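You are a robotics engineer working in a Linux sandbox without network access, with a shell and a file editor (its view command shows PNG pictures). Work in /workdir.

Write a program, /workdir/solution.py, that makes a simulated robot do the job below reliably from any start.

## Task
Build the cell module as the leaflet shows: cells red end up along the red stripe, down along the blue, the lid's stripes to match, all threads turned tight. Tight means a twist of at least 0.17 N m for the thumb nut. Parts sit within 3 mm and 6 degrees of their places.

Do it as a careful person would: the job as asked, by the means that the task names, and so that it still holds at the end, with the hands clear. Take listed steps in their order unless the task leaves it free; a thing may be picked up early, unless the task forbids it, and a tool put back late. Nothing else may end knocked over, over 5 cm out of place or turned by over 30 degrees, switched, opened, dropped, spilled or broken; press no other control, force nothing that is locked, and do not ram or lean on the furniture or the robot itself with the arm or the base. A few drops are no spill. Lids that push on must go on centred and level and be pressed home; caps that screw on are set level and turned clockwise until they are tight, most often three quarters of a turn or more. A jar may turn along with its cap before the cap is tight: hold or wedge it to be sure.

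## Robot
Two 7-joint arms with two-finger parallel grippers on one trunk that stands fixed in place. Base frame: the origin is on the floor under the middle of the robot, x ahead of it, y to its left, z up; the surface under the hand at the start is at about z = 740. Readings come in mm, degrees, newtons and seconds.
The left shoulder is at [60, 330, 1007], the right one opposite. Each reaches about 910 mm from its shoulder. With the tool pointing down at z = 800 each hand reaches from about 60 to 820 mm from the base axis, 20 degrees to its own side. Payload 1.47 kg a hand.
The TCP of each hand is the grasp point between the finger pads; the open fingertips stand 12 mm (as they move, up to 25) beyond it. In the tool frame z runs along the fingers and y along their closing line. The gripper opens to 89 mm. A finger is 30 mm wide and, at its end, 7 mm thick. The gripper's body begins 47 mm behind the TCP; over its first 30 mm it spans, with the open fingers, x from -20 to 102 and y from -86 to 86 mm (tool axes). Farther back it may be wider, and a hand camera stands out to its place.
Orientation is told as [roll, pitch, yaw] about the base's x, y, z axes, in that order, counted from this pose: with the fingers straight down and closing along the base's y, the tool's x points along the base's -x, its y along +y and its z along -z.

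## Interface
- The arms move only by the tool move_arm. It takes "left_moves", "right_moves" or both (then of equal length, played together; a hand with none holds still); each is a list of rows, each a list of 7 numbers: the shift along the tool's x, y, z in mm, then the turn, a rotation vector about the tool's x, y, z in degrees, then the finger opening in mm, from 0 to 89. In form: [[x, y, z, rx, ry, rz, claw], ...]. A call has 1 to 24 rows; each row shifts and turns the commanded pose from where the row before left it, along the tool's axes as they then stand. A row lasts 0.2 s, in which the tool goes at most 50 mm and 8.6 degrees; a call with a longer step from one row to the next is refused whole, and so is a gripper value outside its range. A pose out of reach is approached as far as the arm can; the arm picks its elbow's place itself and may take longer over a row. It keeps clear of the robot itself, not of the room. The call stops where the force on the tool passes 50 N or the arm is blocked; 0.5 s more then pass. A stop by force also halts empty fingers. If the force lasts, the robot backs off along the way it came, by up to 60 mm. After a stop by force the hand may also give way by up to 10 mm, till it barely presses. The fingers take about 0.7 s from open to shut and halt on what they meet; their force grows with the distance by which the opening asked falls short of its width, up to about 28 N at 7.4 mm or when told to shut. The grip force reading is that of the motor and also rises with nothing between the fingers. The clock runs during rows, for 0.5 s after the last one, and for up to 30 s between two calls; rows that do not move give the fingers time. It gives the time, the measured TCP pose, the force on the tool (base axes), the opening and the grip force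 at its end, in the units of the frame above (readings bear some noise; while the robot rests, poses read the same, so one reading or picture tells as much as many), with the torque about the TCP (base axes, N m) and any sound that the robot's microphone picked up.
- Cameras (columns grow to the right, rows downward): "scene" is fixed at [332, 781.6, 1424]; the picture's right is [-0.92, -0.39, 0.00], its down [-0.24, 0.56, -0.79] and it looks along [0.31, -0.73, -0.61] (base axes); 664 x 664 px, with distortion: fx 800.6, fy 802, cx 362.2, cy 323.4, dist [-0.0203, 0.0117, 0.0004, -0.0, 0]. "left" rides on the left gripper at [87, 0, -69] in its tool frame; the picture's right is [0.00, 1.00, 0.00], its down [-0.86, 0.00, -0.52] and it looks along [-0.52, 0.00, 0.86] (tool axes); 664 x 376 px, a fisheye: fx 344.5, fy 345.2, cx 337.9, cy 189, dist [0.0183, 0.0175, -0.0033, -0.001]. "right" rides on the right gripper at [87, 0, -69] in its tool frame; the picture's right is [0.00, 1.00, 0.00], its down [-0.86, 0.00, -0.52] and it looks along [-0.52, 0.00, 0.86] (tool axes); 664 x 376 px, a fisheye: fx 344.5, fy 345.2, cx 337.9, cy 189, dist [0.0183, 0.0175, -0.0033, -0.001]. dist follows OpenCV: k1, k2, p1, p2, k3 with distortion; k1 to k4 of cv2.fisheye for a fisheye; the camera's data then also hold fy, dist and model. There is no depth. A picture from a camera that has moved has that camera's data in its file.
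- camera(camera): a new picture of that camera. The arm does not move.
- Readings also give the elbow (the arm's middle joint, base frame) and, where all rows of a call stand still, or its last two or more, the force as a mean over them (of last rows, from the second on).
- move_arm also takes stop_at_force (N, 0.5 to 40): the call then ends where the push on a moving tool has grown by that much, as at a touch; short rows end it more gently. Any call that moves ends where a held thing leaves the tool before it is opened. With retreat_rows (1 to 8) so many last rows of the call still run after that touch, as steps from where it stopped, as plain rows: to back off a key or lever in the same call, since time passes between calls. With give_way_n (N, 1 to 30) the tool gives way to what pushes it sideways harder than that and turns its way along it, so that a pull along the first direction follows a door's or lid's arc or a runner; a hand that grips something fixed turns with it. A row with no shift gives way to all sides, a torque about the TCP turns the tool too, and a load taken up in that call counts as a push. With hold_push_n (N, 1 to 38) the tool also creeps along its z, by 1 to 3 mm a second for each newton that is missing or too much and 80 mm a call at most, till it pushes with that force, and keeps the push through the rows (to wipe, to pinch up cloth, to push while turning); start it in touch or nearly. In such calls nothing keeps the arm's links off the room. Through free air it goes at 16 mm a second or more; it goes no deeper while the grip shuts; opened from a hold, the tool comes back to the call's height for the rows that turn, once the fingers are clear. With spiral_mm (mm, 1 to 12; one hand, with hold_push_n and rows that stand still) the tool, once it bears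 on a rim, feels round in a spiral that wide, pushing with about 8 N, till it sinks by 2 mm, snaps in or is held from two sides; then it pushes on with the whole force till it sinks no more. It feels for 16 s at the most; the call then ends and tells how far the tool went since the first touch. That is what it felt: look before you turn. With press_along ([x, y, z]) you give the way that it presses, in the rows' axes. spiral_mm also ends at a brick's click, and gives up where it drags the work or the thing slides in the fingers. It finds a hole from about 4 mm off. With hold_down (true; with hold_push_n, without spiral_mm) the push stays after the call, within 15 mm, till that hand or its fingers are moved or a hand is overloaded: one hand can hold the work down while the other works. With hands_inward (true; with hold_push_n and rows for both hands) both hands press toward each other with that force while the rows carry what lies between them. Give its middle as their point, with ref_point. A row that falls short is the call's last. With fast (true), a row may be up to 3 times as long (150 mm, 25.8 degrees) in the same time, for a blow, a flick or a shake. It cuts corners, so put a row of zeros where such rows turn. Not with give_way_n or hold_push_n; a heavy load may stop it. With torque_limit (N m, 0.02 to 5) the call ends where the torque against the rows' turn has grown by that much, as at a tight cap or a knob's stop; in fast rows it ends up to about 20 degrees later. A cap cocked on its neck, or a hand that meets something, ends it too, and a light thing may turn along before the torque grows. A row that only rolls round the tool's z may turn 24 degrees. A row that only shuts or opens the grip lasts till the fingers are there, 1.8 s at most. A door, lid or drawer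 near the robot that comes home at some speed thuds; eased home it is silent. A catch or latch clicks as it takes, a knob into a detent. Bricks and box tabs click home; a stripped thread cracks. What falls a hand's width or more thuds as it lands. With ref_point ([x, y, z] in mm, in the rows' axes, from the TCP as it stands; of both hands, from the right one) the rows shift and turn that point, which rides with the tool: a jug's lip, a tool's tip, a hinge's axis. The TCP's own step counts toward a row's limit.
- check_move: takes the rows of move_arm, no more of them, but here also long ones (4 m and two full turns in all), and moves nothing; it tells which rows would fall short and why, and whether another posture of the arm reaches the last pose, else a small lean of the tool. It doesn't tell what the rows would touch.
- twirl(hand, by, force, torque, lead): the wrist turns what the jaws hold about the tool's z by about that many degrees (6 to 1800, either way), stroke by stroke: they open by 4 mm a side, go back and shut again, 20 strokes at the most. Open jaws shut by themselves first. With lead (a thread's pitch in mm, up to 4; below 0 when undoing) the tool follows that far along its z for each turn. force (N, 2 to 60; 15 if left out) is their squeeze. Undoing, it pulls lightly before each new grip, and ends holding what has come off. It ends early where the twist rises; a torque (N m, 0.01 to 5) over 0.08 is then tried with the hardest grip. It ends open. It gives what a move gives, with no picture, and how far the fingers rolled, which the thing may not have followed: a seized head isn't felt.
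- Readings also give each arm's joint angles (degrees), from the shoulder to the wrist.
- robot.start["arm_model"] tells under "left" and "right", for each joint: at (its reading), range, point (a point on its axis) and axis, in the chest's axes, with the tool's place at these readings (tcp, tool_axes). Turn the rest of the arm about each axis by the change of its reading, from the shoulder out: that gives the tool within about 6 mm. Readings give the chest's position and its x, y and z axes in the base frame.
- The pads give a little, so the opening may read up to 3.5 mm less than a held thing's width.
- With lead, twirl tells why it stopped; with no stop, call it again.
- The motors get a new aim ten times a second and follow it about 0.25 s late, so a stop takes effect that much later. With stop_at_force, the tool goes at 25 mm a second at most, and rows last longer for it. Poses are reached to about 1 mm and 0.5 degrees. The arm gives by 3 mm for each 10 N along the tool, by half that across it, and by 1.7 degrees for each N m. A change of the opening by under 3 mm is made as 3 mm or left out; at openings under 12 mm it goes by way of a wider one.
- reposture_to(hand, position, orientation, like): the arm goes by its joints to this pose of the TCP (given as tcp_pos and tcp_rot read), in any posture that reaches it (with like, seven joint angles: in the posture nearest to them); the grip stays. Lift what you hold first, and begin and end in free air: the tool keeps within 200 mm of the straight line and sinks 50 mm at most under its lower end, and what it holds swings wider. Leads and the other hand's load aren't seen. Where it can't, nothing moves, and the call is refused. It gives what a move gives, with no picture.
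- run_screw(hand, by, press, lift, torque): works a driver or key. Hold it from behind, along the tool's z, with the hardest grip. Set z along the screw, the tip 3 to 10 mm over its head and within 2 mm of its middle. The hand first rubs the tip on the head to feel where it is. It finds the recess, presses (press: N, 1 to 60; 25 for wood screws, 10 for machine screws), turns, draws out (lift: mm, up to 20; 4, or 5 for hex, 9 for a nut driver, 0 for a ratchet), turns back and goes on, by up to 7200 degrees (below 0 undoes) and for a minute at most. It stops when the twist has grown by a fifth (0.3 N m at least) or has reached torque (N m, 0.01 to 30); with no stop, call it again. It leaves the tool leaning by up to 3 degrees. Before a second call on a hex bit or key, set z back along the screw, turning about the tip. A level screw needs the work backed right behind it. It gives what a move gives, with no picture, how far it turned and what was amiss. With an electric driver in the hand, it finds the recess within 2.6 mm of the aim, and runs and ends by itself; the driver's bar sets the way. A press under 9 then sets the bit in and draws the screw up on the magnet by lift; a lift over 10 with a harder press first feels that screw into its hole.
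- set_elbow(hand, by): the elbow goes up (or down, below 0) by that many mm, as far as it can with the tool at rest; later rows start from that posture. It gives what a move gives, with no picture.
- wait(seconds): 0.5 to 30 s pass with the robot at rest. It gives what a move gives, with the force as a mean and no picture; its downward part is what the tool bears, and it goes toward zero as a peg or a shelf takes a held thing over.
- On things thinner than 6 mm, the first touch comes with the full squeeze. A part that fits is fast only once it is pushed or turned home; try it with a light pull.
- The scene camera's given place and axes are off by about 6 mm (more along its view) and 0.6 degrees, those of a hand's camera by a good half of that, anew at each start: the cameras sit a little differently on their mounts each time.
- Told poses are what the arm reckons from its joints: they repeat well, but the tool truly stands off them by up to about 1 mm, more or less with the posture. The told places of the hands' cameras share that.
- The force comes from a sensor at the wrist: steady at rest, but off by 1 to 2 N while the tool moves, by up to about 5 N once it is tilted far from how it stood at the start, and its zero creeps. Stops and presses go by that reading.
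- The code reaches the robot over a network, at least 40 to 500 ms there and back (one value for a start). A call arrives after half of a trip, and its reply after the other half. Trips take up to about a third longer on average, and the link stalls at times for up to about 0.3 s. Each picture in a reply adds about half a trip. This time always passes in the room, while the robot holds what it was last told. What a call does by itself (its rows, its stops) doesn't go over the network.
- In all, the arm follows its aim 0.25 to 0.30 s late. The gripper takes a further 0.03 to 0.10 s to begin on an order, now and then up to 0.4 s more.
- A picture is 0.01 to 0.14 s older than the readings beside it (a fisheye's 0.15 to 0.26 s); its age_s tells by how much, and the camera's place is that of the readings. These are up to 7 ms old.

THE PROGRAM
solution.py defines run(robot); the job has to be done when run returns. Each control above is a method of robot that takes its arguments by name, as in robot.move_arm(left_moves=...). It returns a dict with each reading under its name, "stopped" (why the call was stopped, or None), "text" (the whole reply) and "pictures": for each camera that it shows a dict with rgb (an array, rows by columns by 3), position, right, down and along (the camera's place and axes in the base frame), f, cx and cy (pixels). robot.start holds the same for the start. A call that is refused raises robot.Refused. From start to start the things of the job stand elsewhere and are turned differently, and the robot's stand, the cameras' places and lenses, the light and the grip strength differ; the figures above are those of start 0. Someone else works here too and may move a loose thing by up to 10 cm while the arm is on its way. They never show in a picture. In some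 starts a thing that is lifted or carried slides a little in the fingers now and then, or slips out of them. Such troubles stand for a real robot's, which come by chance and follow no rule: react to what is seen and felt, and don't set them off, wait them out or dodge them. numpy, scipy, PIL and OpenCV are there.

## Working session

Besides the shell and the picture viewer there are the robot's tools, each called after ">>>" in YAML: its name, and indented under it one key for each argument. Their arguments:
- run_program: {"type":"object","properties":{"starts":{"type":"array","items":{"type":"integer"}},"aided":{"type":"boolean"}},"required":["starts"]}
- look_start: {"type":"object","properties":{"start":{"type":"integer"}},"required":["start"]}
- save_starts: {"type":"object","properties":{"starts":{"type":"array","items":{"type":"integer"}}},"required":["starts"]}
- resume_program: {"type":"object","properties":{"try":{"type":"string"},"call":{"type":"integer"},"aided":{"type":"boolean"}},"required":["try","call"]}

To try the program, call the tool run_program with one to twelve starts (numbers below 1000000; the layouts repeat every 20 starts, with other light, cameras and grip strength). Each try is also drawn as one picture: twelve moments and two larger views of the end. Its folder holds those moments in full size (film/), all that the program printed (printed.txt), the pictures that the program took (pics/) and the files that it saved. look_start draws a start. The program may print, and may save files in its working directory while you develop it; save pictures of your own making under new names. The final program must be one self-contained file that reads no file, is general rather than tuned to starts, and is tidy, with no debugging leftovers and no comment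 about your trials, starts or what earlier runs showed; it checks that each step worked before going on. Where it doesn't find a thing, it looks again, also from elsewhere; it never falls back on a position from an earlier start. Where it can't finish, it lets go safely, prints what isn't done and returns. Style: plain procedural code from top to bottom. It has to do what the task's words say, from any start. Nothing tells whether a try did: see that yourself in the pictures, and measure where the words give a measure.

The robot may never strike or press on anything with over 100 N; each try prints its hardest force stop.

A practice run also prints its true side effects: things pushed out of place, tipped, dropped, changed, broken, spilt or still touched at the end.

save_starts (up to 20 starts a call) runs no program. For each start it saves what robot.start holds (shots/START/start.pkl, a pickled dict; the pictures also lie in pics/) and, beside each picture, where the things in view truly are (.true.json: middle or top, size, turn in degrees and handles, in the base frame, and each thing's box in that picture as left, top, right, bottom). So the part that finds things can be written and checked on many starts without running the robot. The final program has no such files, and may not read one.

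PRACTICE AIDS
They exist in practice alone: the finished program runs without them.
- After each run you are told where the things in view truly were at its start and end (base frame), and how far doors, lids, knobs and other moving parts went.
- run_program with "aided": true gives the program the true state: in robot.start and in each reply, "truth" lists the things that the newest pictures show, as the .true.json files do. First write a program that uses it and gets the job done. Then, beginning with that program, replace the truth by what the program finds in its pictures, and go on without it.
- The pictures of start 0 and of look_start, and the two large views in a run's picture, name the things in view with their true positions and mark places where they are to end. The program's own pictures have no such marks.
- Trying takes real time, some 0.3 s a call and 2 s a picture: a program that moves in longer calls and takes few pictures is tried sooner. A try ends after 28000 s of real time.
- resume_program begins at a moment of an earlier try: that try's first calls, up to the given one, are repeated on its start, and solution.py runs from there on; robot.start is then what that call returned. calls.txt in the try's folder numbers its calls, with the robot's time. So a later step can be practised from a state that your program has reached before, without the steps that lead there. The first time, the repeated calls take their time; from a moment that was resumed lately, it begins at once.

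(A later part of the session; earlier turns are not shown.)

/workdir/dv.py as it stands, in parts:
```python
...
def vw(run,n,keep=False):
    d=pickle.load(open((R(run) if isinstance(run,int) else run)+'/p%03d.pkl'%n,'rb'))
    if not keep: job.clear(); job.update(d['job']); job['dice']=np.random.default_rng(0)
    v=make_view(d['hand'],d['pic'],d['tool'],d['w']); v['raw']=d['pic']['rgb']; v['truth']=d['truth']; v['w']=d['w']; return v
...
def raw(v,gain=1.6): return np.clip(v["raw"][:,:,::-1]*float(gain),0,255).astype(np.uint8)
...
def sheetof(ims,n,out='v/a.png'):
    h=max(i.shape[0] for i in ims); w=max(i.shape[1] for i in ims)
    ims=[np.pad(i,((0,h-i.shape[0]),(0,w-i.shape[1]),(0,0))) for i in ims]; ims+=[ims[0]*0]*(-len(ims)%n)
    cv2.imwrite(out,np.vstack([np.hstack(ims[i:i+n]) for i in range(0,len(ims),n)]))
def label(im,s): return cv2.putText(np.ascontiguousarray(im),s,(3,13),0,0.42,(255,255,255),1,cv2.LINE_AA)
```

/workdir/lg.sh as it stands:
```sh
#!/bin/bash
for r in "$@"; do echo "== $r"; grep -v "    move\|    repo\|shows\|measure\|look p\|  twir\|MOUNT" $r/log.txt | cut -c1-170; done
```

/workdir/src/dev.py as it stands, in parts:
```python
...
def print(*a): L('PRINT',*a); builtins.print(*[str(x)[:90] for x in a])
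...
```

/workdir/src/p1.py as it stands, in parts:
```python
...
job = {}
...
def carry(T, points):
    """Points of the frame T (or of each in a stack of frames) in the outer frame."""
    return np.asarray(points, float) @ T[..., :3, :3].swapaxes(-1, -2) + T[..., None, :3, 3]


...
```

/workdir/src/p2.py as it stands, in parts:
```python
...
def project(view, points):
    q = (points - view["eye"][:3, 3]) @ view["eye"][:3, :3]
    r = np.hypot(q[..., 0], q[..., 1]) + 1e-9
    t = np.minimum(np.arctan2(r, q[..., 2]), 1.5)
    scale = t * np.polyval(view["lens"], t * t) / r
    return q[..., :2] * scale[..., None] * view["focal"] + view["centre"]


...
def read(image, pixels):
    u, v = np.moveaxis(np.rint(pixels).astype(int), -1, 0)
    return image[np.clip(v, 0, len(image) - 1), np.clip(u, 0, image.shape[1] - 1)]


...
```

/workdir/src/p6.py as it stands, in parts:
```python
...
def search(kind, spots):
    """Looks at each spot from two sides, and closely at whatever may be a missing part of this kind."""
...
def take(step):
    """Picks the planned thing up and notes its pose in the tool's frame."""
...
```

```bash
cd /workdir; cat > fin.py <<'E'
exec(open('dv.py').read())
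import re
ims=[]
for run in sorted(sum([glob.glob('runs/%s_*'%a) for a in sys.argv[1:]],[])):
    L=open(run+'/log.txt').read()
    for kind in ('red cell','nut'):
        ns=re.findall(r'shows p(\d+) %s \[\s*(\S+)\s+(\S+)\s+(\S+?)\s*\]'%kind,L)
        ns=[n for n in ns if float(n[3])>(744 if kind!='nut' else 800)]
        if not ns: continue
        v=vw(run,int(ns[-1][0])); F=job['frame'][v['hand']]
        c=carry(F,[[0,0,70]])[0]; px=project(v,carry(F,[[-43,0,72],[43,0,72]])); d=px[1]-px[0]
        sc=70/np.linalg.norm(d)*1.3; a=np.degrees(np.arctan2(d[1],d[0]))+90
        M=cv2.getRotationMatrix2D(tuple(map(float,project(v,c))),a,sc); M[:,2]+=np.array([95,75])-project(v,c)
        ims.append(label(cv2.warpAffine(raw(v,1.3),M,(190,150),flags=cv2.INTER_CUBIC),run[-3:]))
sheetof(ims,8)
E
python3 fin.py 026 027; for s in 221 223 224 225; do ./lg.sh runs/027_start$s | grep -v "strays\|STANDS\|inspected\|SEARCH\|RECOVER\|LETGO\|plan aside\|INSPECT" | cut -c1-125 | grep -v "TAKE.* cell  .*743. \] tilt" ; done | head -90
```

```text
== runs/027_start221
   78 #31 KNOWN {'board': '1', 'grey cell': '4', 'red cell': '4', 'lid': '1', 'nut': '2'} [('leaflet', [903.0, -6.0, 8.0]), (
   78 #31 TAKE board  right [ 552.  -179.5  743. ] tilt 10 cost 17 (6, 26, 16)
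  277 #127 PUT [480.    0.  739.5] part tilt 0
  444 #209 PRINT setback: dropped by the harness
  474 #226   LOCATE p52 6 red cell [699.6 100.1 748.2] tilt 90 yaw 40 score 0.85 err [-0.4  0.1 -0.8] tilt 90 0.8s
  474 #226 TAKE red cell ASKEW left [674.6  79.3 748.2] tilt 31 cost 69 (65, 80, 80)
  503 #238 PUT [511.4   8.4 748.7] part tilt 90
  554 #260   LOCATE p59 6 red cell [480.   -1.1 748.3] tilt 90 yaw -165 score 0.86 err [-0.   0.9 -0.7] tilt 90 0.9s
  554 #260 TAKE red cell ASKEW left [511.4   7.1 748.1] tilt 55 cost 34 (18.4, 30, 30)
  577 #269 PUT [480.  140.  739.5] part tilt 0
  659 #305 PRINT setback: dropped by the harness
  690 #322   LOCATE p75 6 red cell [611.3  78.1 748.8] tilt 89 yaw -36 score 0.89 err [ 1.3  0.1 -0.2] tilt 90 0.9s
  690 #322 TAKE red cell ASKEW right [585.1  97.3 748.2] tilt 4 cost 67 (18.4, 30, 30)
  709 #330 PUT [511.4   8.4 749.5] part tilt 90
  753 #351   LOCATE p82 6 red cell [482.3   1.4 748.5] tilt 90 yaw -165 score 0.87 err [ 1.3  0.4 -0.5] tilt 90 0.9s
  768 #354 TAKE red cell ASKEW left [513.6  10.  748.3] tilt 55 cost 24 (18.4, 30, 30)
  790 #364 PUT [500.  160.  740.3] part tilt 0
  870 #400 PRINT setback: dropped by the harness
  910 #419   LOCATE p98 6 red cell [644.6 111.8 748.6] tilt 90 yaw 10 score 0.86 err [-0.4 -0.2 -0.4] tilt 90 0.9s
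  910 #419 TAKE red cell ASKEW left [612.6 106.2 748.4] tilt 5 cost 58 (65, 80, 80)
  934 #430 PUT [511.4   8.4 748.7] part tilt 90
  980 #452   LOCATE p105 6 red cell [480.2  -0.9 748.2] tilt 90 yaw -165 score 0.86 err [ 0.2  0.1 -0.8] tilt 90 0.8s
  980 #452 TAKE red cell ASKEW left [511.6   7.5 748.2] tilt 55 cost 34 (18.4, 30, 30)
 1002 #461 PUT [480.  140.  739.5] part tilt 0
 1152 #530 PRINT the cell module is built
== runs/027_start223
   83 #31 KNOWN {'board': '1', 'grey cell': '4', 'red cell': '3', 'lid': '1', 'nut': '2'} [('leaflet', [767.0, -50.0, 2.0]), 
   83 #31 TAKE board  left [382.5 -29.1 743. ] tilt 0 cost 8 (6, 26, 16)
  188 #79 PRINT setback: dropped by the harness
  222 #96   LOCATE p25 6 grey cell [579.1 -50.4 758.9] tilt 102 yaw -107 score 0.88 err [ 0.1 -0.4 -0.1] tilt 79 1.1s
  222 #96 TAKE grey cell ASKEW right [588.5 -20.  765.7] tilt 57 cost 41 (18.4, 30, 30)
  259 #110 PUT [ 440.  -180.   739.5] part tilt 0
  361 #158   LOCATE p41 6 grey cell [ 426.3 -120.9  748.4] tilt 91 yaw 103 score 0.85 err [-0.7  0.1 -0.6] tilt 90 0.8s
  361 #158 TAKE grey cell ASKEW right [ 433.5 -152.5  748.7] tilt 46 cost 35 (18.4, 30, 30)
  391 #169 PUT [340.  100.  740.3] part tilt 0
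  461 #195 TAKE grey cell  left [340. 101. 743.] tilt 0 cost 7 (18.4, 31, 24)
  522 #225 PRINT setback: dropped by the harness
  558 #243   LOCATE p61 6 grey cell [613.1 165.2 770.4] tilt 92 yaw -150 score 0.81 err [ 0.1  0.2 -0.6] tilt 90 0.9s
  558 #243 TAKE grey cell ASKEW left [641.2 181.5 771.5] tilt 48 cost 62 (18.4, 30, 30)
  578 #250 PRINT setback: something keeps the fingers from the grey cell
  621 #268   LOCATE p68 6 grey cell [613.1 165.  770.9] tilt 92 yaw -150 score 0.82 err [ 0.1 -0.  -0.1] tilt 90 0.9s
  621 #268 TAKE grey cell ASKEW left [641.3 181.  771.8] tilt 6 cost 74 (65, 80, 80)
  642 #278 PUT [ 431.6 -148.6  748.7] part tilt 90
  703 #302   LOCATE p75 6 grey cell [ 437.9 -180.3  748.5] tilt 90 yaw -75 score 0.86 err [-1.1 -0.3 -0.5] tilt 90 0.9s
  703 #302 TAKE grey cell ASKEW right [ 429.3 -148.9  748.7] tilt 55 cost 23 (18.4, 30, 30)
  728 #312 PUT [340.  100.  740.3] part tilt 0
  788 #336 TAKE grey cell  left [340. 100. 743.] tilt 0 cost 12 (18.4, 31, 24)
  809 #347 PRINT setback: dropped by the harness
  846 #365   LOCATE p91 6 grey cell [319.6  61.1 748.6] tilt 90 yaw -161 score 0.84 err [ 0.6  0.1 -0.4] tilt 90 0.9s
  846 #365 TAKE grey cell ASKEW left [350.4  71.4 748.6] tilt 55 cost 20 (18.4, 30, 30)
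  870 #374 PUT [ 440.  -180.   739.5] part tilt 0
  942 #401 TAKE grey cell  right [ 438. -180.  743.] tilt 0 cost 12 (18.4, 31, 24)
 1235 #544 PRINT the cell module is built
== runs/027_start224
   78 #31 KNOWN {'board': '1', 'grey cell': '4', 'red cell': '4', 'lid': '1', 'nut': '2'} [('leaflet', [717.0, 112.0, -2.0]),
   78 #31 TAKE board  left [ 554.3 -131.2  743. ] tilt 0 cost 9 (6, 26, 16)
  191 #86 PRINT setback: dropped by the harness
  225 #104   LOCATE p29 6 grey cell [706.1  55.2 747.9] tilt 90 yaw -91 score 0.83 err [-0.9  0.2 -1.1] tilt 90 1.1s
  225 #104 TAKE grey cell ASKEW left [706.6  87.7 747.9] tilt 7 cost 596 (65, 80, 80)
  252 #114 PUT [ 396.2 -148.1  747.8] part tilt 90
  291 #132   LOCATE p36 6 grey cell [443.4 -22.3 748.4] tilt 90 yaw 55 score 0.86 err [-0.6  0.7 -0.6] tilt 90 1.1s
  291 #132 TAKE grey cell ASKEW left [424.5 -48.8 748.3] tilt 45 cost 28 (18.4, 30, 30)
  320 #143 PUT [ 400.  -180.   738.6] part tilt 0
  470 #219 PRINT setback: dropped by the harness
  504 #237   LOCATE p60 6 grey cell [558.8 195.9 769.8] tilt 90 yaw 170 score 0.87 err [-1.2 -0.1 -1.2] tilt 90 0.9s
  504 #237 TAKE grey cell ASKEW left [590.8 190.5 769.8] tilt 9 cost 70 (65, 80, 80)
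  528 #248 PUT [ 403.  -123.   747.8] part tilt 90
  573 #270   LOCATE p67 6 grey cell [379.8 -99.9 749.6] tilt 90 yaw 134 score 0.87 err [-1.2  0.1  0.6] tilt 90 0.9s
  588 #273 TAKE grey cell ASKEW right [ 402.3 -123.4  749.6] tilt 55 cost 21 (18.4, 30, 30)
  611 #284 PUT [380.   80.  741.2] part tilt 0
  736 #342 PRINT setback: dropped by the harness
  767 #359   LOCATE p87 6 red cell [479.   44.1 748.2] tilt 90 yaw -179 score 0.85 err [-1.   0.1 -0.8] tilt 90 0.9s
  767 #359 TAKE red cell ASKEW left [511.5  44.5 748.2] tilt 7 cost 68 (65, 80, 80)
  793 #370 PUT [ 408.1 -116.3  747.8] part tilt 90
  842 #393   LOCATE p94 6 red cell [384.4 -93.7 748.8] tilt 89 yaw 151 score 0.86 err [-0.6 -0.7 -0.2] tilt 90 0.9s
  842 #393 TAKE red cell ASKEW right [ 412.7 -109.5  748.2] tilt 44 cost 20 (18.4, 30, 30)
  863 #400 PRINT setback: the fingers did not close on the red cell
  898 #418   LOCATE p101 6 red cell [387.9 -25.6 749.3] tilt 90 yaw -109 score 0.85 err [-0.1 -0.6  0.3] tilt 90 0.9s
  898 #418 TAKE red cell ASKEW left [398.5   5.1 749.5] tilt 55 cost 24 (18.4, 30, 30)
  975 #451   LOCATE p108 6 red cell [386.4  -2.6 748.1] tilt 90 yaw -113 score 0.83 err [-0.6  0.4 -0.9] tilt 90 0.8s
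  975 #451 TAKE red cell ASKEW left [399.3  27.2 748. ] tilt 55 cost 21 (18.4, 30, 30)
 1035 #480   LOCATE p115 6 red cell [425.3  23.7 748.6] tilt 89 yaw -98 score 0.84 err [-0.7  0.7 -0.4] tilt 90 0.8s
 1035 #480 TAKE red cell ASKEW left [429.7  55.8 748.2] tilt 45 cost 33 (18.4, 30, 30)
 1054 #488 PUT [ 380.  -140.   738.6] part tilt 0
 1145 #531 TAKE red cell  left [594. 270. 743.] tilt 0 cost 16 (18.4, 31, 24)
 1275 #596 PRINT the cell module is built
== runs/027_start225
   70 #31 KNOWN {'board': '1', 'grey cell': '4', 'red cell': '4', 'lid': '1', 'nut': '2'} [('leaflet', [721.0, -36.0, 0.0]), 
   70 #31 TAKE board  right [ 527.9 -324.5  743. ] tilt 0 cost 10 (6, 26, 16)
```

View /workdir/v/a.png

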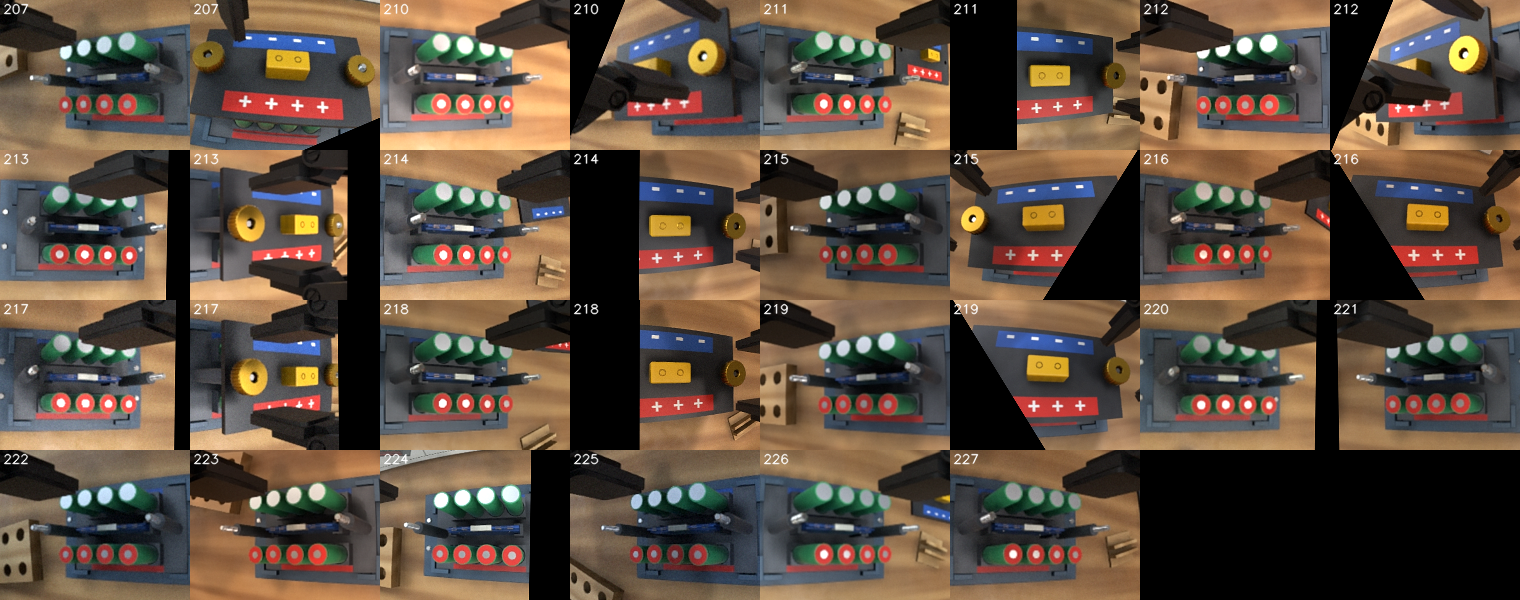

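```bash
cd /workdir; cat > roll.py <<'E'
import glob,re,numpy as np,sys
for r in sorted(sum([glob.glob('runs/%s*'%a) for a in sys.argv[1:]],[])):
    try: L=open(r+'/log.txt').read().split('\n')
    except: continue
    put=None
    for i,l in enumerate(L):
        if 'TAKE' in l: take=l
        m=re.search(r'PUT \[(.*?)\] part tilt (\d+)',l)
        if m: put=(np.array(m[1].split(),float),int(m[2]),i) if int(m[2])>45 and 'cell' in take else None
        if 'LETGO' in l and put: short=l.split()[-1]; at=L[i-1]
        m=re.search(r'LOCATE.*cell \[(.*?)\] tilt (\d+) yaw (\S+)',l)
        if m and put:
            c=np.array(m[1].split(),float); print(r[5:],put[2],'moved %.0f'%(np.linalg.norm((c-put[0])[:2])-32.5),take[take.index('('):],'short',short,at[at.index('yaw'):][:50]); put=None
E
python3 roll.py 012 013 025 026 027; grep -n -A16 "PUT \[ 396.2 -148.1" runs/027_start224/log.txt | cut -c1-160; grep -A12 "TAKE red cell ASKEW right \[ 412.7" runs/027_start224/log.txt | cut -c1-160
```

```text
012_start120 275 moved -1 (65, 80, 80) short 0.5 yaw 75 tilt 15.1 w 64.8 F [-0.5  0.4 -0.6] j3 38 t
012_start122 95 moved 1 (65, 80, 80) short 1.5 yaw -120 tilt 14.9 w 64.8 F [ 1.1 -0.7  0.1] j3 1 
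013_start144 290 moved 0 (18.4, 30, 30) short 0.2 yaw -180 tilt 15.0 w 18.1 F [0.2 0.5 0. ] j3 -19 t
026_start207 230 moved 4 (65, 80, 80) short -0.2 yaw -105 tilt 0.1 w 64.8 F [ 0.6 -0.2  0.8] j3 -32
027_start220 127 moved 0 (65, 80, 80) short -0.2 yaw -120 tilt 29.7 w 64.8 F [0.4 0.7 1.3] j3 -31 t
027_start221 290 moved 0 (65, 80, 80) short -0.1 yaw -75 tilt 30.1 w 64.9 F [0.2 0.1 0.7] j3 41 the
027_start221 391 moved -3 (18.4, 30, 30) short -0.9 yaw -165 tilt 0.4 w 18.1 F [-0.1  0.2  0.4] j3 29 
027_start221 500 moved 0 (65, 80, 80) short 0.8 yaw 105 tilt 15.3 w 65.1 F [-0.7  0.2  0.7] j3 4 t
027_start223 315 moved -0 (65, 80, 80) short 1.0 yaw 15 tilt 29.7 w 65.3 F [-0.4 -0.1  0.1] j3 12 t
027_start224 124 moved 102 (65, 80, 80) short 1.0 yaw 15 tilt 29.7 w 65.3 F [-0.4 -0.1  0.1] j3 12 t
027_start224 285 moved 0 (65, 80, 80) short 1.6 yaw -135 tilt 30.0 w 65.1 F [ 0.4 -0.9  0.7] j3 31
027_start224 423 moved 0 (65, 80, 80) short 1.0 yaw 60 tilt 15.2 w 64.7 F [ 0.  -0.6  1.1] j3 28 t
027_start225 99 moved -0 (65, 80, 80) short -1.2 yaw 105 tilt 29.6 w 65.1 F [0.3 0.6 1. ] j3 59 the
027_start225 435 moved 0 (65, 80, 80) short 0.4 yaw 90 tilt 14.4 w 64.9 F [ 0.2  0.8 -0.2] j3 42 t
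027_start226 197 moved 1 (18.4, 30, 30) short 2.6 yaw 15 tilt 30.4 w 18.5 F [-0.3  0.4  0. ] j3 -7 t
027_start227 264 moved 0 (65, 80, 80) short 0.2 yaw -135 tilt 15.0 w 64.8 F [-0.2  0.2  1.1] j3 24
027_start227 368 moved 1 (65, 80, 80) short 0.3 yaw -180 tilt 30.1 w 65.2 F [-0.7  0.   0.5] j3 2 
125:  252 #114 PUT [ 396.2 -148.1  747.8] part tilt 90
126-  258 #115     move l 24  [423.6 -78.1 906. ] yaw 145 tilt 41.5 w 17.9 F [ 1.1 -0.9  0.5] j3 -2 the held thing left the tool; the  
127-  258 #115 PRINT setback: stopped in row 24 (left hand): the held thing left the tool; the commanded pose is now the measured one
128-  258 #115 RECOVER
129-  260 #116     move l 3  [423.7 -78.2 906.1] yaw 145 tilt 41.5 w 26.1 F [ 0.8 -0.8  0.6] j3 -2  
130-  262 #117     move l 1 {'stop_a': 15} [423.4 -77.9 929.4] yaw 145 tilt 41.4 w 26.1 F [ 0.7 -0.7  0.8] j3 -2  
131-  263 #118     move l 3  [424.  -78.9 929.1] yaw 145 tilt 41.5 w 26.1 F [ 0.9 -0.6  0.5] j3 -2  
132-  263 #118 SEARCH grey cell 1 [423.7 -78.2 906.1]
133-  268 #119     move l 19  [ 409.3 -104.1  970.1] yaw 62 tilt 0.3 w 88.9 F [ 0.2 -0.3  0.2] j3 13  
134-  268 #120   strays p30 [[442.0, -25.0]] {'grey cell': '2', 'red cell': '4', 'lid': '1', 'nut': '2'}
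135-  268 #120 INSPECT grey cell [442.4 -25.5 755. ]
136-  271 #121     move l 11  [386.8 -27.3 882.2] yaw 2 tilt 9.9 w 88.9 F [ 0.1 -0.6  0.4] j3 17  
137-  275 #123     move l 12  [457.7  -8.8 890.8] yaw 47 tilt 20.2 w 88.9 F [-0.4  0.4  0.1] j3 12  
138-  279 #125     move l 12  [445.  -81.2 882.3] yaw 92 tilt 10.2 w 88.9 F [ 0.4 -0.5  0.3] j3 0  
139-  284 #127     move l 16  [497.9 -23.1 882.8] yaw -178 tilt 10.2 w 88.9 F [-0.4 -0.4  0. ] j3 -14  
140-  287 #129     move l 12  [427.2 -42.2 890.6] yaw -133 tilt 20.0 w 88.9 F [ 0.3 -1.   0.7] j3 -25  
141-  291 #131     move l 12  [440.6  30.2 882.8] yaw -88 tilt 9.9 w 88.9 F [-0.2 -0.2  0.1] j3 -28  
  842 #393 TAKE red cell ASKEW right [ 412.7 -109.5  748.2] tilt 44 cost 20 (18.4, 30, 30)
  850 #394     move r 24  [365.6 -87.9 892.8] yaw -163 tilt 37.0 w 29.6 F [-0.1 -0.5  0.5] j3 82  
  853 #395     move r 8  [374.6 -89.  896.1] yaw 150 tilt 43.8 w 29.6 F [-0.1 -0.7  0.5] j3 85  
  854 #396     move r 4  [375.2 -89.5 839.3] yaw 149 tilt 43.8 w 29.6 F [ 0.1 -0.5  0.3] j3 96  
  857 #397     move r 3 {'stop_a': 4} [375.1 -89.2 804.4] yaw 150 tilt 43.8 w 29.6 F [ 0.2 -0.6  0.5] j3 104  
  860 #398     move r 1 {'stop_a': 3} [374.9 -88.4 769. ] yaw 150 tilt 43.9 w 30.0 F [-0.1 -0.6  0.9] j3 113 the force on the tool changed by a 
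  861 #399     move r 3  [374.7 -88.4 769.8] yaw 150 tilt 43.8 w 29.6 F [ 0.1 -0.5  0.5] j3 112  
  863 #400     move r 3  [374.8 -88.3 769.8] yaw 149 tilt 43.8 w 0.0 F [ 0.  -0.5  0.7] j3 112  
  863 #400 PRINT setback: the fingers did not close on the red cell
  863 #400 RECOVER
  864 #401     move r 3  [374.8 -88.3 769.8] yaw 149 tilt 43.8 w 8.2 F [ 0.1 -0.5  0.6] j3 112  
  867 #402     move r 1 {'stop_a': 15} [374.7 -89.5 800.2] yaw 149 tilt 43.8 w 8.2 F [-0.3 -0.4  0.6] j3 105  
  868 #403     move r 5  [374.  -87.4 905.1] yaw 149 tilt 43.9 w 8.2 F [-0.1 -0.4  0.5] j3 82  
```

```bash
cd /workdir && cat build.sh && wc -l src/*.py && cat src/p1.py src/p2.py
```

```text
#!/bin/bash
cd /workdir; cat src/p[1-6].py > solution.py; for f in "$@"; do cat src/$f.py >> solution.py; done; python3 -c "exec(open('/workdir/solution.py').read().replace(\"open('log.txt','w')\",'None'))" && wc -l solution.py
    1 src/conf.py
   61 src/dev.py
   31 src/drop.py
   27 src/flip.py
    5 src/offs.py
   85 src/p1.py
  393 src/p2.py
  135 src/p3.py
  258 src/p4.py
  152 src/p5.py
  467 src/p6.py
 1615 total
"""Builds the cell module: protection board, eight cells, lid, two thumb nuts.

Lengths are in mm and angles in degrees. A pose is a 4 x 4 matrix. Each part's own frame has
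its origin in the middle of its underside and z up as it is built in; in the frames of the
module and of its lid the rows run along y and the red stripe lies at -x.
"""
import cv2
import numpy as np
from scipy.ndimage import map_coordinates
from scipy.spatial.transform import Rotation

TABLE = 740.0
HANDS = ("left", "right")
SIDE = {"left": 1.0, "right": -1.0}
UP = np.array([0.0, 0.0, 1.0])
DOWN = np.diag([-1.0, 1.0, -1.0])  # the axes of a tool that points down
CELLS = ("grey cell", "red cell")  # named by the end that is up
PARTS = ("board", "grey cell", "red cell", "lid", "nut")

job = {}


# ---------------------------------------------------------------- geometry

def pose(at=(0, 0, 0), axes=np.eye(3)):
    T = np.eye(4)
    T[:3, :3], T[:3, 3] = axes, at
    return T


def turn(x=0.0, y=0.0, z=0.0):
    return Rotation.from_rotvec([x, y, z], degrees=True).as_matrix()


def nudge(x):
    return pose(x[:3], turn(*x[3:6]))


def inverse(T):
    return np.linalg.inv(T)


def carry(T, points):
    """Points of the frame T (or of each in a stack of frames) in the outer frame."""
    return np.asarray(points, float) @ T[..., :3, :3].swapaxes(-1, -2) + T[..., None, :3, 3]


def unit(v):
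    return v / (np.linalg.norm(v, axis=-1, keepdims=True) + 1e-9)


def heading(v):
    return np.degrees(np.arctan2(v[..., 1], v[..., 0]))


def angle(a, b):
    return np.degrees(np.arccos(np.clip(np.sum(unit(a) * unit(b), -1), -1, 1)))


def raised(T, by):
    return pose([0, 0, by]) @ T


def spun(yaw):
    return pose(axes=turn(z=yaw))


def apart(A, B):
    return np.linalg.norm(A[:2, 3] - B[:2, 3])


def grid(*ranges):
    return np.stack(np.meshgrid(*ranges, indexing="ij"), -1).reshape(-1, len(ranges)).astype(float)


def ring(radius, heights, n=8):
    a, z = grid(np.arange(n) * 2 * np.pi / n, np.atleast_1d(heights)).T
    return np.stack([radius * np.cos(a), radius * np.sin(a), z], 1)


def fingertip(opening):
    """How far the fingertips stand beyond the TCP."""
    return np.interp(opening, [24, 30, 50, 70, 89], [24.7, 24.5, 22.4, 18.5, 12.0])


# ---------------------------------------------------------------- pictures

WOOD, GREEN, RED, BLUE, YELLOW, SLATE, WHITE, DARK = (1 << i for i in range(8))
NEUTRAL, ANY = SLATE | WHITE | DARK, 255


def project(view, points):
    q = (points - view["eye"][:3, 3]) @ view["eye"][:3, :3]
    r = np.hypot(q[..., 0], q[..., 1]) + 1e-9
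    t = np.minimum(np.arctan2(r, q[..., 2]), 1.5)
    scale = t * np.polyval(view["lens"], t * t) / r
    return q[..., :2] * scale[..., None] * view["focal"] + view["centre"]


def cast(view, pixels, z):
    """Where the rays through these pixels meet the level z."""
    q = (pixels - view["centre"]) / view["focal"]
    t = r = np.linalg.norm(q, axis=1) + 1e-9
    for _ in range(6):
        t = r / np.polyval(view["lens"], t * t)
    rays = np.c_[q * (np.sin(t) / r)[:, None], np.cos(t)] @ view["eye"][:3, :3].T
    rays = rays[rays[:, 2] < -0.3]
    return view["eye"][:3, 3] + rays * ((z - view["eye"][2, 3]) / rays[:, 2:])


def read(image, pixels):
    u, v = np.moveaxis(np.rint(pixels).astype(int), -1, 0)
    return image[np.clip(v, 0, len(image) - 1), np.clip(u, 0, image.shape[1] - 1)]


def colours_at(view, points):
    """Colour classes where these points show; 0 outside the picture and on the fingers."""
    return read(view["classes"], project(view, points))


def cover(image, view, points, value):
    cv2.fillConvexPoly(image, cv2.convexHull(np.rint(project(view, points)).astype(np.int32)), value)


def make_view(hand, picture, tool, opening):
    """Sorts a picture's pixels into colour classes, with the table's wood as the reference."""
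    u, _, vt = np.linalg.svd(np.array([picture[k] for k in ("right", "down", "along")], float).T)
    told = pose(picture["position"], u @ vt)
    view = {"hand": hand, "tool": tool, "told": told, "eye": told @ job["mount"][hand],
            "lens": np.r_[picture["dist"][3::-1], 1.0],
            "focal": np.array([picture["f"], picture["fy"]]),
            "centre": np.array([picture["cx"], picture["cy"]])}
    rgb = cv2.GaussianBlur(picture["rgb"].astype(np.float32), (0, 0), 0.7) + 2
    some = rgb[::4, ::4].reshape(-1, 3)
    tint = -np.diff(np.log(some))
    usual, scatter = job["wood"].get(hand, (0.35, 0.25))
    wood = np.median(some[(abs(tint - usual).max(1) < scatter) & (some[:, 1] > 45)], 0)
    job["wood"].setdefault(hand, (-np.diff(np.log(wood)), 0.12))
    view["rgb"] = rgb = rgb / wood
    rg, gb = np.moveaxis(-np.diff(np.log(rgb)), -1, 0)
    light = rgb[..., 1]
    classes = np.select(
        [light < 0.22, (rg < -0.4) & (gb - rg > 0.4),
         (gb - rg > 0.25) & (gb > 0.17) & (gb + rg > -0.08) & (light > 0.36),
         (rg - gb > 0.45) & (rg > 0.1), (gb < -0.6) & (gb - rg < -0.1), rg + gb > -0.3,
         (rg + gb < -0.78) & (light < 1.1), light > 0.7],
        [DARK, GREEN, YELLOW, RED, BLUE, WOOD, SLATE, WHITE], DARK).astype(np.uint8)
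    tip, gap = fingertip(opening), opening / 2 - 0.3
    for box in (grid([-16, 16], [gap, gap + 8], [tip + 1, tip - 40]),
                grid([-16, 16], [gap + 2, gap + 14], [tip - 9, tip - 40]),
                grid([-9, 15], [gap + 3, gap + 26], [tip - 34, tip - 55])):
        for side in (-1, 1):
            cover(classes, view, carry(tool, box * [1, side, 1]), 0)
    classes[[0, -1]] = classes[:, [0, -1]] = 0
    view["classes"] = classes
    return view


# ---------------------------------------------------------------- finding things by their colours

def mark(points, colours, normals=None):
    return points, colours, normals


def sheet(across, up):
    x, s = grid(across, up).T
    return np.stack([s / 2, x, s * np.sqrt(0.75)], 1)


WRAP = mark(ring(9.2, [38, 48, 58], 12), GREEN, ring(1, [0, 0, 0], 12))
# points on each thing and the colours that they have; a point with a normal counts if it faces the eye
MARKS = {
    "frame": [mark(grid([-43], [0, -40, -20, 20, 40], [8]), RED),
              mark(np.r_[grid([-56, 56], [-50, -25, 0, 25, 50], [3]),
                         grid([-50, -35, 35, 50], [-89, 89], [3])], NEUTRAL),
              mark(grid([-20, 20], [-66, -56, 56, 66], [7]), NEUTRAL)],
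    "leaflet": [mark(sheet([0, -200, -130, -65, 65, 130, 200], [14]), NEUTRAL),
                mark(sheet(np.linspace(-200, 200, 9), [40, 120]), ANY - WOOD)],
    "board": [mark(grid([0], [0, -7, 7, -3.5, 3.5], [41.5]), NEUTRAL),
              mark(grid([0], [-36, -28, -20, 20, 28, 36], [33]), BLUE),
              mark(grid([-3, 3], [-32, -16, 16, 32], [24]), BLUE, grid([-1, 1], [0] * 4, [0]))],
    "grey cell": [mark(np.r_[ring(3, 65, 4), ring(6, 65)], WHITE), mark(ring(1, 65, 4), WHITE), WRAP],
    "red cell": [mark(ring(6, 65), RED), WRAP],
    "lid": [mark(grid([0, -5, 5], [0, -12, 12], [23]), YELLOW),
            mark(grid([-34, -24], [-42, -23, 0, 23, 42], [5]), RED),
            mark(grid([34, 24], [-42, -23, 0, 23, 42], [5]), BLUE),
            mark(grid([-35, -20, 20, 35], [-66, -52, 52, 66], [5]), NEUTRAL)],
    "nut": [mark(ring(8.5, 13, 12), YELLOW)],
}
# points beside each thing while it stands free
AROUND = {
    "frame": [mark(np.r_[grid([-67, 67], [-80, -40, 0, 40, 80], [0]),
                         grid([-50, -25, 25, 50], [-101, 101], [0])], ANY - NEUTRAL)],
    "leaflet": [mark(grid([-12], np.linspace(-200, 200, 9), [0]), WOOD),
                mark(grid([0, 15], [-235, 235], [0]), WOOD)],
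    "board": [mark(grid([-7, 7], [-34, -20, 20, 34], [42]), ANY - BLUE, grid([1, -1], [0] * 4, [0.4])),
              mark(grid([0], [-45, 45], [38, 42]), ANY - BLUE)],
    "grey cell": [mark(ring(12, 65, 12), ANY - WHITE)],
    "red cell": [mark(ring(12, 65, 12), ANY - RED)],
    "lid": [],
    "nut": [mark(ring(16, 13, 12), ANY - YELLOW, ring(-1, 1.0, 12)),
            mark(ring(18, 0, 12), ANY - YELLOW, ring(1, 1.0, 12))],
}


def facing(view, poses, points, normals, least):
    """Which of the points, given in the base frame for each pose, are turned toward the eye."""
    if normals is None:
        return np.ones(points.shape[:2], bool)
    outward = unit(np.asarray(normals, float)) @ poses[:, :3, :3].swapaxes(1, 2)
    return np.sum(outward * unit(view["eye"][:3, 3] - points), -1) > least


def match(views, marks, poses, benefit):
    """For each pose, from 0 to 1: how well the marks fall on the colours that they should have.
    A point that no picture shows counts as much as benefit."""
    score = np.ones(len(poses))
    for i, (points, colours, normals) in enumerate(marks):
        alive = np.flatnonzero(score > 0.3)
        world = carry(poses[alive], points)
        wanted = seen = hits = 0
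        for view in views:
            faces = facing(view, poses[alive], world, normals, 0.3)
            found = colours_at(view, world) * faces
            wanted = np.maximum(wanted, faces.sum(1))
            seen, hits = seen + (found > 0).sum(1), hits + (found & colours > 0).sum(1)
        if i == 0:
            score[alive] *= hits / np.maximum(seen, 0.7 * len(points))
        else:
            hidden = np.maximum(wanted - seen, 0)
            score[alive] *= (hits + benefit * hidden + 1) / (seen + hidden + 1)
    return score


def shows(views, kind, T):
    """How well the pictures show a part at the pose T, give or take a little."""
    near = np.array([pose(shift) @ T for shift in grid([-1.5, 0, 1.5], [-1.5, 0, 1.5], [-3, 0, 3])])
    return match(views, MARKS[kind][:1] if kind in CELLS else MARKS[kind], near, 0.85).max()


def scan(views, kind, rests, step, allowed, spacing):
    """Things of this kind, best first; rests are the ways in which one may lie."""
    marks = MARKS[kind] + AROUND[kind]
    anchor, colours = marks[0][0][:1], marks[0][1]
    pixels = [np.argwhere(view["classes"][::2, ::2] & colours)[:, ::-1] * 2.0 for view in views]
    poses, seeds = [], {}
    for rest in rests:
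        offset = carry(rest, anchor)[0]
        z = round(offset[2])
        if z not in seeds:
            spots = np.concatenate([cast(view, p, z) for view, p in zip(views, pixels)])[:, :2]
            seeds[z] = np.unique(np.rint(spots[allowed(spots)] / step), axis=0) * step
        poses.append(np.tile(rest, (len(seeds[z]), 1, 1)))
        poses[-1][:, :2, 3] = seeds[z] - offset[:2]
    poses = np.concatenate(poses)
    score = match(views, marks, poses, 0.45 if kind in PARTS else 0.85)
    found = []
    while len(score) and score.max() > 0.5:
        best = poses[score.argmax()].copy()
        near = np.linalg.norm(poses[:, :2, 3] - best[:2, 3], axis=1) < spacing
        peak = near & (score > 0.93 * score.max()) & (angle(poses[:, :3, 0], best[:3, 0]) < 20)
        best[:3, 3] = poses[peak, :3, 3].mean(0)
        best[:3, :3] = Rotation.from_matrix(poses[peak, :3, :3]).mean().as_matrix()
        found.append({"kind": kind, "pose": best, "score": score.max(), "askew": False})
        score[near] = 0
    return found


def upright(height, yaws=(0,)):
    return [pose([0, 0, TABLE + height], turn(z=yaw)) for yaw in yaws]


def within(T, spots, x0, x1, half):
    local = (spots - T[:2, 3]) @ T[:2, :2]
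    return (local[..., 0] > x0) & (local[..., 0] < x1) & (abs(local[..., 1]) < half)


def leaflets():
    return [T for kind, T in job["fixtures"] if kind == "leaflet"]


def on_bench(spots):
    """Which of these x, y lie in the work area and not under or behind the leaflet."""
    good = (spots[..., 0] > 220) & (spots[..., 0] < 1000) & (abs(spots[..., 1]) < 620)
    for T in leaflets():
        good &= ~within(T, spots, -3, 600, 225)
    return good


# ---------------------------------------------------------------- keeping stock of the loose parts

# kind: ways to stand, step of the search, least distance between two
SEARCH = {"lid": (upright(0, range(0, 360, 4)), 3, 60), "board": (upright(3, range(0, 180, 3)), 1.5, 50),
          "red cell": (upright(3), 1.5, 16), "grey cell": (upright(3), 1.5, 16), "nut": (upright(0), 1.5, 20)}
# where the parts go in the frame; a nut's seat is at the start of its thread
SEATS = {"board": [pose([0, 0, 7])], "lid": [pose([0, 0, 72])], "nut": [pose([0, y, 83]) for y in (-61, 61)],
         "grey cell": [pose([27, y, 7]) for y in (-34.5, -11.5, 11.5, 34.5)],
         "red cell": [pose([-27, y, 7]) for y in (-34.5, -11.5, 11.5, 34.5)]}


def alike(kind):
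    return CELLS if kind in CELLS else (kind,)


def free_seats(kind):
    return [seat for seat in SEATS[kind]
            if not any(k == kind and apart(seat, taken) < 1 for k, taken in job["built"])]


def missing(kind):
    return len(free_seats(kind)) - len(known(kind))


def known(*kinds):
    return [thing for thing in job["things"] if thing["kind"] in kinds]


def forget(things):
    job["things"] = [t for t in job["things"] if not any(t is thing for thing in things)]


def everything(hand, leave_out=None):
    """Kind and pose of each known thing."""
    frame = job["frame"][hand]
    return ([("frame", frame), *job["fixtures"]] + [(kind, frame @ seat) for kind, seat in job["built"]]
            + [(t["kind"], t["pose"]) for t in job["things"] if t is not leave_out])


def loose_place(kind, spots):
    """Which of these x, y a part that stands free may have: on the bench, off the frame and the lid."""
    frame = job["frame"][job["hand"]]
    good = on_bench(spots) & ~within(frame, spots, -58, 58, 92)
    good &= np.linalg.norm(spots - frame[:2, 3], axis=-1) < 600
    for lid in known("lid") if kind != "lid" else ():
        good &= ~within(lid["pose"], spots, -46, 46, 76)
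    return good


def sight(view, thing):
    """The line from the thing's top to the eye."""
    return view["eye"][:3, 3] - carry(thing["pose"], MARKS[thing["kind"]][0][0]).mean(0)


def in_plain_view(view, thing):
    top = carry(thing["pose"], MARKS[thing["kind"]][0][0])
    margin = top.mean(0) + ring(16, 0)
    return angle(sight(view, thing), UP) < 45 and colours_at(view, np.r_[top, margin]).all()


def take_stock(view):
    """Brings the list of standing parts up to date with a picture; a better view of one counts more."""
    for kind, (rests, step, spacing) in SEARCH.items():
        if not any(free_seats(k) for k in alike(kind)):
            forget(known(kind))
            continue
        found = scan([view], kind, rests, step, lambda spots: loose_place(kind, spots), spacing)
        forget([old for old in known(kind) if not old["askew"] and in_plain_view(view, old)
                and all(apart(old["pose"], new["pose"]) > spacing for new in found)])
        for new in found:
            ray = sight(view, new)
            behind = (view["eye"][:3, 3] - ray * (view["eye"][2, 3] - TABLE) / ray[2])[:2]
            if new["score"] < 0.78 or angle(ray, UP) > 56 or (kind == "board" and not loose_place(kind, behind)):
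                continue
            new["doubt"] = ray @ ray / ray[2] / new["score"] ** 4
            twins = [old for old in known(kind) if apart(old["pose"], new["pose"]) < spacing + 15 * old["askew"]]
            if all(not old["askew"] and (new["doubt"] < 1.3 * old["doubt"] or in_plain_view(view, old)
                                         and apart(old["pose"], new["pose"]) > 8) for old in twins):
                forget(twins)
                job["things"].append(new)
    forget([t for t in job["things"] if not t["askew"] and not loose_place(t["kind"], t["pose"][:2, 3])])


def cell_blocks():
    """The poses that the wooden block may have, told by the cells that stand in its holes."""
    holes = grid([-60, -20, 20, 60], [-26, 26], [0])
    cells = np.array([cell["pose"][:3, 3] * [1, 1, 0] + TABLE * UP for cell in known(*CELLS)]).reshape(-1, 3)
    poses = np.array([pose(cell, turn(z=yaw)) @ pose(-hole)
                      for cell in cells for hole in holes for yaw in range(0, 180, 3)]).reshape(-1, 4, 4)
    misses = np.linalg.norm(carry(poses, holes)[:, :, None] - cells, axis=-1).min(1)
    score = np.exp(-(misses / 8) ** 2).sum(1)
    found = []
    for i in np.argsort(-score):
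        if score[i] > max(score.max() - 0.3, 2.5) and all(apart(poses[i], T) > 15 for T in found):
            found.append(poses[i])
    return found


# ---------------------------------------------------------------- finding what has fallen

def cell_skin(top, bottom):
    return [mark(ring(9.2, [1, 14, 26, 39, 51, 64], 12), GREEN, ring(1, [0] * 6, 12)),
            mark(ring(6, 65), top, [UP]), mark(ring(6, 0), bottom, [-UP])]


# marks that hold however a part lies; the first has its telling colour
SKIN = {
    "board": [mark(grid([-3, 3], np.linspace(-38, 38, 7), [1, 12, 23, 34]), BLUE, grid([-1, 1], [0] * 28, [0])),
              mark(grid([0], np.linspace(-9, 9, 6), [42]), WHITE, [UP]),
              mark(grid([0], np.linspace(-9, 9, 6), [0]), BLUE | DARK, [-UP])],
    "grey cell": cell_skin(ANY - RED - GREEN, RED | DARK),
    "red cell": cell_skin(RED | DARK, ANY - RED - GREEN),
    "lid": [mark(grid([-7, 0, 7], [-14, 0, 14], [7, 22]), YELLOW), *MARKS["lid"][1:],
            mark(grid([-41, 41], [-71, -60, 60, 71], [5]), NEUTRAL)],
    "nut": [mark(ring(10.8, [2, 11], 16), YELLOW), mark(ring(1.5, 13), ANY - YELLOW, [UP]),
            mark(ring(1.5, 0), ANY - YELLOW, [-UP])],
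}
MIDDLE = {"board": 17.5, "grey cell": 32.5, "red cell": 32.5, "lid": 14, "nut": 6.5}
# colour: the kinds that show it, and the corners of the piece that does
PATCHES = {GREEN: [(CELLS, ring(11.5, [0, 65], 12))],
           BLUE: [(("board",), grid([-5, 5], [-41, 41], [0, 42])), (("lid",), grid([18, 40], [-49, 49], [5])),
                  (("frame",), grid([37, 49], [-48, 48], [8]))],
           YELLOW: [(("nut",), ring(14, [0, 14])), (("lid",), grid([-10, 10], [-18, 18], [5, 24]))]}


def upside_down(kind):
    return pose([0, 0, 2 * MIDDLE[kind]], turn(y=180))


def corners(kind, T):
    return carry(T, np.concatenate([points for points, _, _ in SKIN[kind]]))


def evidence(view, colours):
    """1 where the picture shows these colours; a half where a known thing has them or may hide them."""
    claimed, hidden = np.zeros_like(view["classes"]), np.uint8(view["classes"] == 0)
    things = everything(view["hand"])
    for kind, T in (thing for thing in things if thing[0] in PARTS):
        cover(hidden, view, corners(kind, T), 1)
    for kinds, points in PATCHES.get(colours, ()):
        for T in (T for kind, T in things if kind in kinds):
            cover(claimed, view, carry(T, points), 1)
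    for T in (T for kind, T in things if kind in CELLS and colours == GREEN and T[2, 2] > 0.95):
        cover(claimed, view, carry(T, ring(7, 65)), 0)
    return np.float32(np.where(view["classes"] & colours, 1 - 0.5 * claimed, 0.5 * hidden))


def strays(view, kind):
    """Spots where the picture shows this kind's colour and no known thing explains it."""
    mask = cv2.morphologyEx(np.uint8(evidence(view, SKIN[kind][0][1]) > 0.9), cv2.MORPH_OPEN, np.ones((3, 3)))
    _, _, stats, centres = cv2.connectedComponentsWithStats(mask)
    return [spot for i in np.argsort(-stats[1:, 4]) + 1 for spot in cast(view, centres[[i]], TABLE + 15)
            if on_bench(spot[:2]) and stats[i, 4] * np.sum(((spot - view["eye"][:3, 3]) / view["focal"][0]) ** 2) > 100]


def locate(views, kind, spot):
    """The pose near the spot, however tilted, that best explains the pictures, and its score.
    Random poses are tried, and the best of them are shaken less and less."""
    dice, foot = job["dice"], pose([0, 0, -MIDDLE[kind]])
    levels = [[cv2.GaussianBlur(evidence(view, colours), (0, 0), 1) for view in views]
              for _, colours, _ in SKIN[kind]]

    def score(poses):
        total = count = sunk = 0
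        for i, (points, _, normals) in enumerate(SKIN[kind]):
            world = carry(poses, points)
            sunk = np.maximum(sunk, TABLE - 1 - world[..., 2].min(1))
            for view, level in zip(views, levels[i]):
                faces = facing(view, poses, world, normals, 0.3 if i else 0)
                total, count = total + (read(level, project(view, world)) * faces).sum(1), count + faces.sum(1)
        return total / count - 0.03 * sunk

    def shaken(poses, shift, tilt):
        steps = np.tile(np.eye(4), (len(poses), 1, 1))
        steps[:, :3, 3] = dice.normal(0, shift, (len(poses), 3))
        steps[:, :3, :3] = Rotation.from_rotvec(dice.normal(0, tilt, (len(poses), 3)), degrees=True).as_matrix()
        return poses @ inverse(foot) @ steps @ foot

    points = grid(range(-90, 91, 5), range(-90, 91, 5), range(3, 112, 4)) + [*spot[:2], TABLE]
    seeds = points[np.argsort(-sum(read(level, project(view, points)) for view, level in zip(views, levels[0])))]
    poses = shaken(np.array([pose(seeds[i % 150], turn(z=dice.uniform(0, 360)) @ turn(y=tilt)) @ foot
                             for i, tilt in enumerate(dice.choice([0, 0, 90, 90, 90], 4000))]), 2, 15)
    for size in np.geomspace(6, 0.25, 14):
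        best = poses[np.argsort(-score(poses))[:30]]
        poses = np.r_[best, best @ upside_down(kind), shaken(np.repeat(best, 25, 0), size, 2 * size)]
    scores = score(poses)
    return poses[scores.argmax()], scores.max()
```

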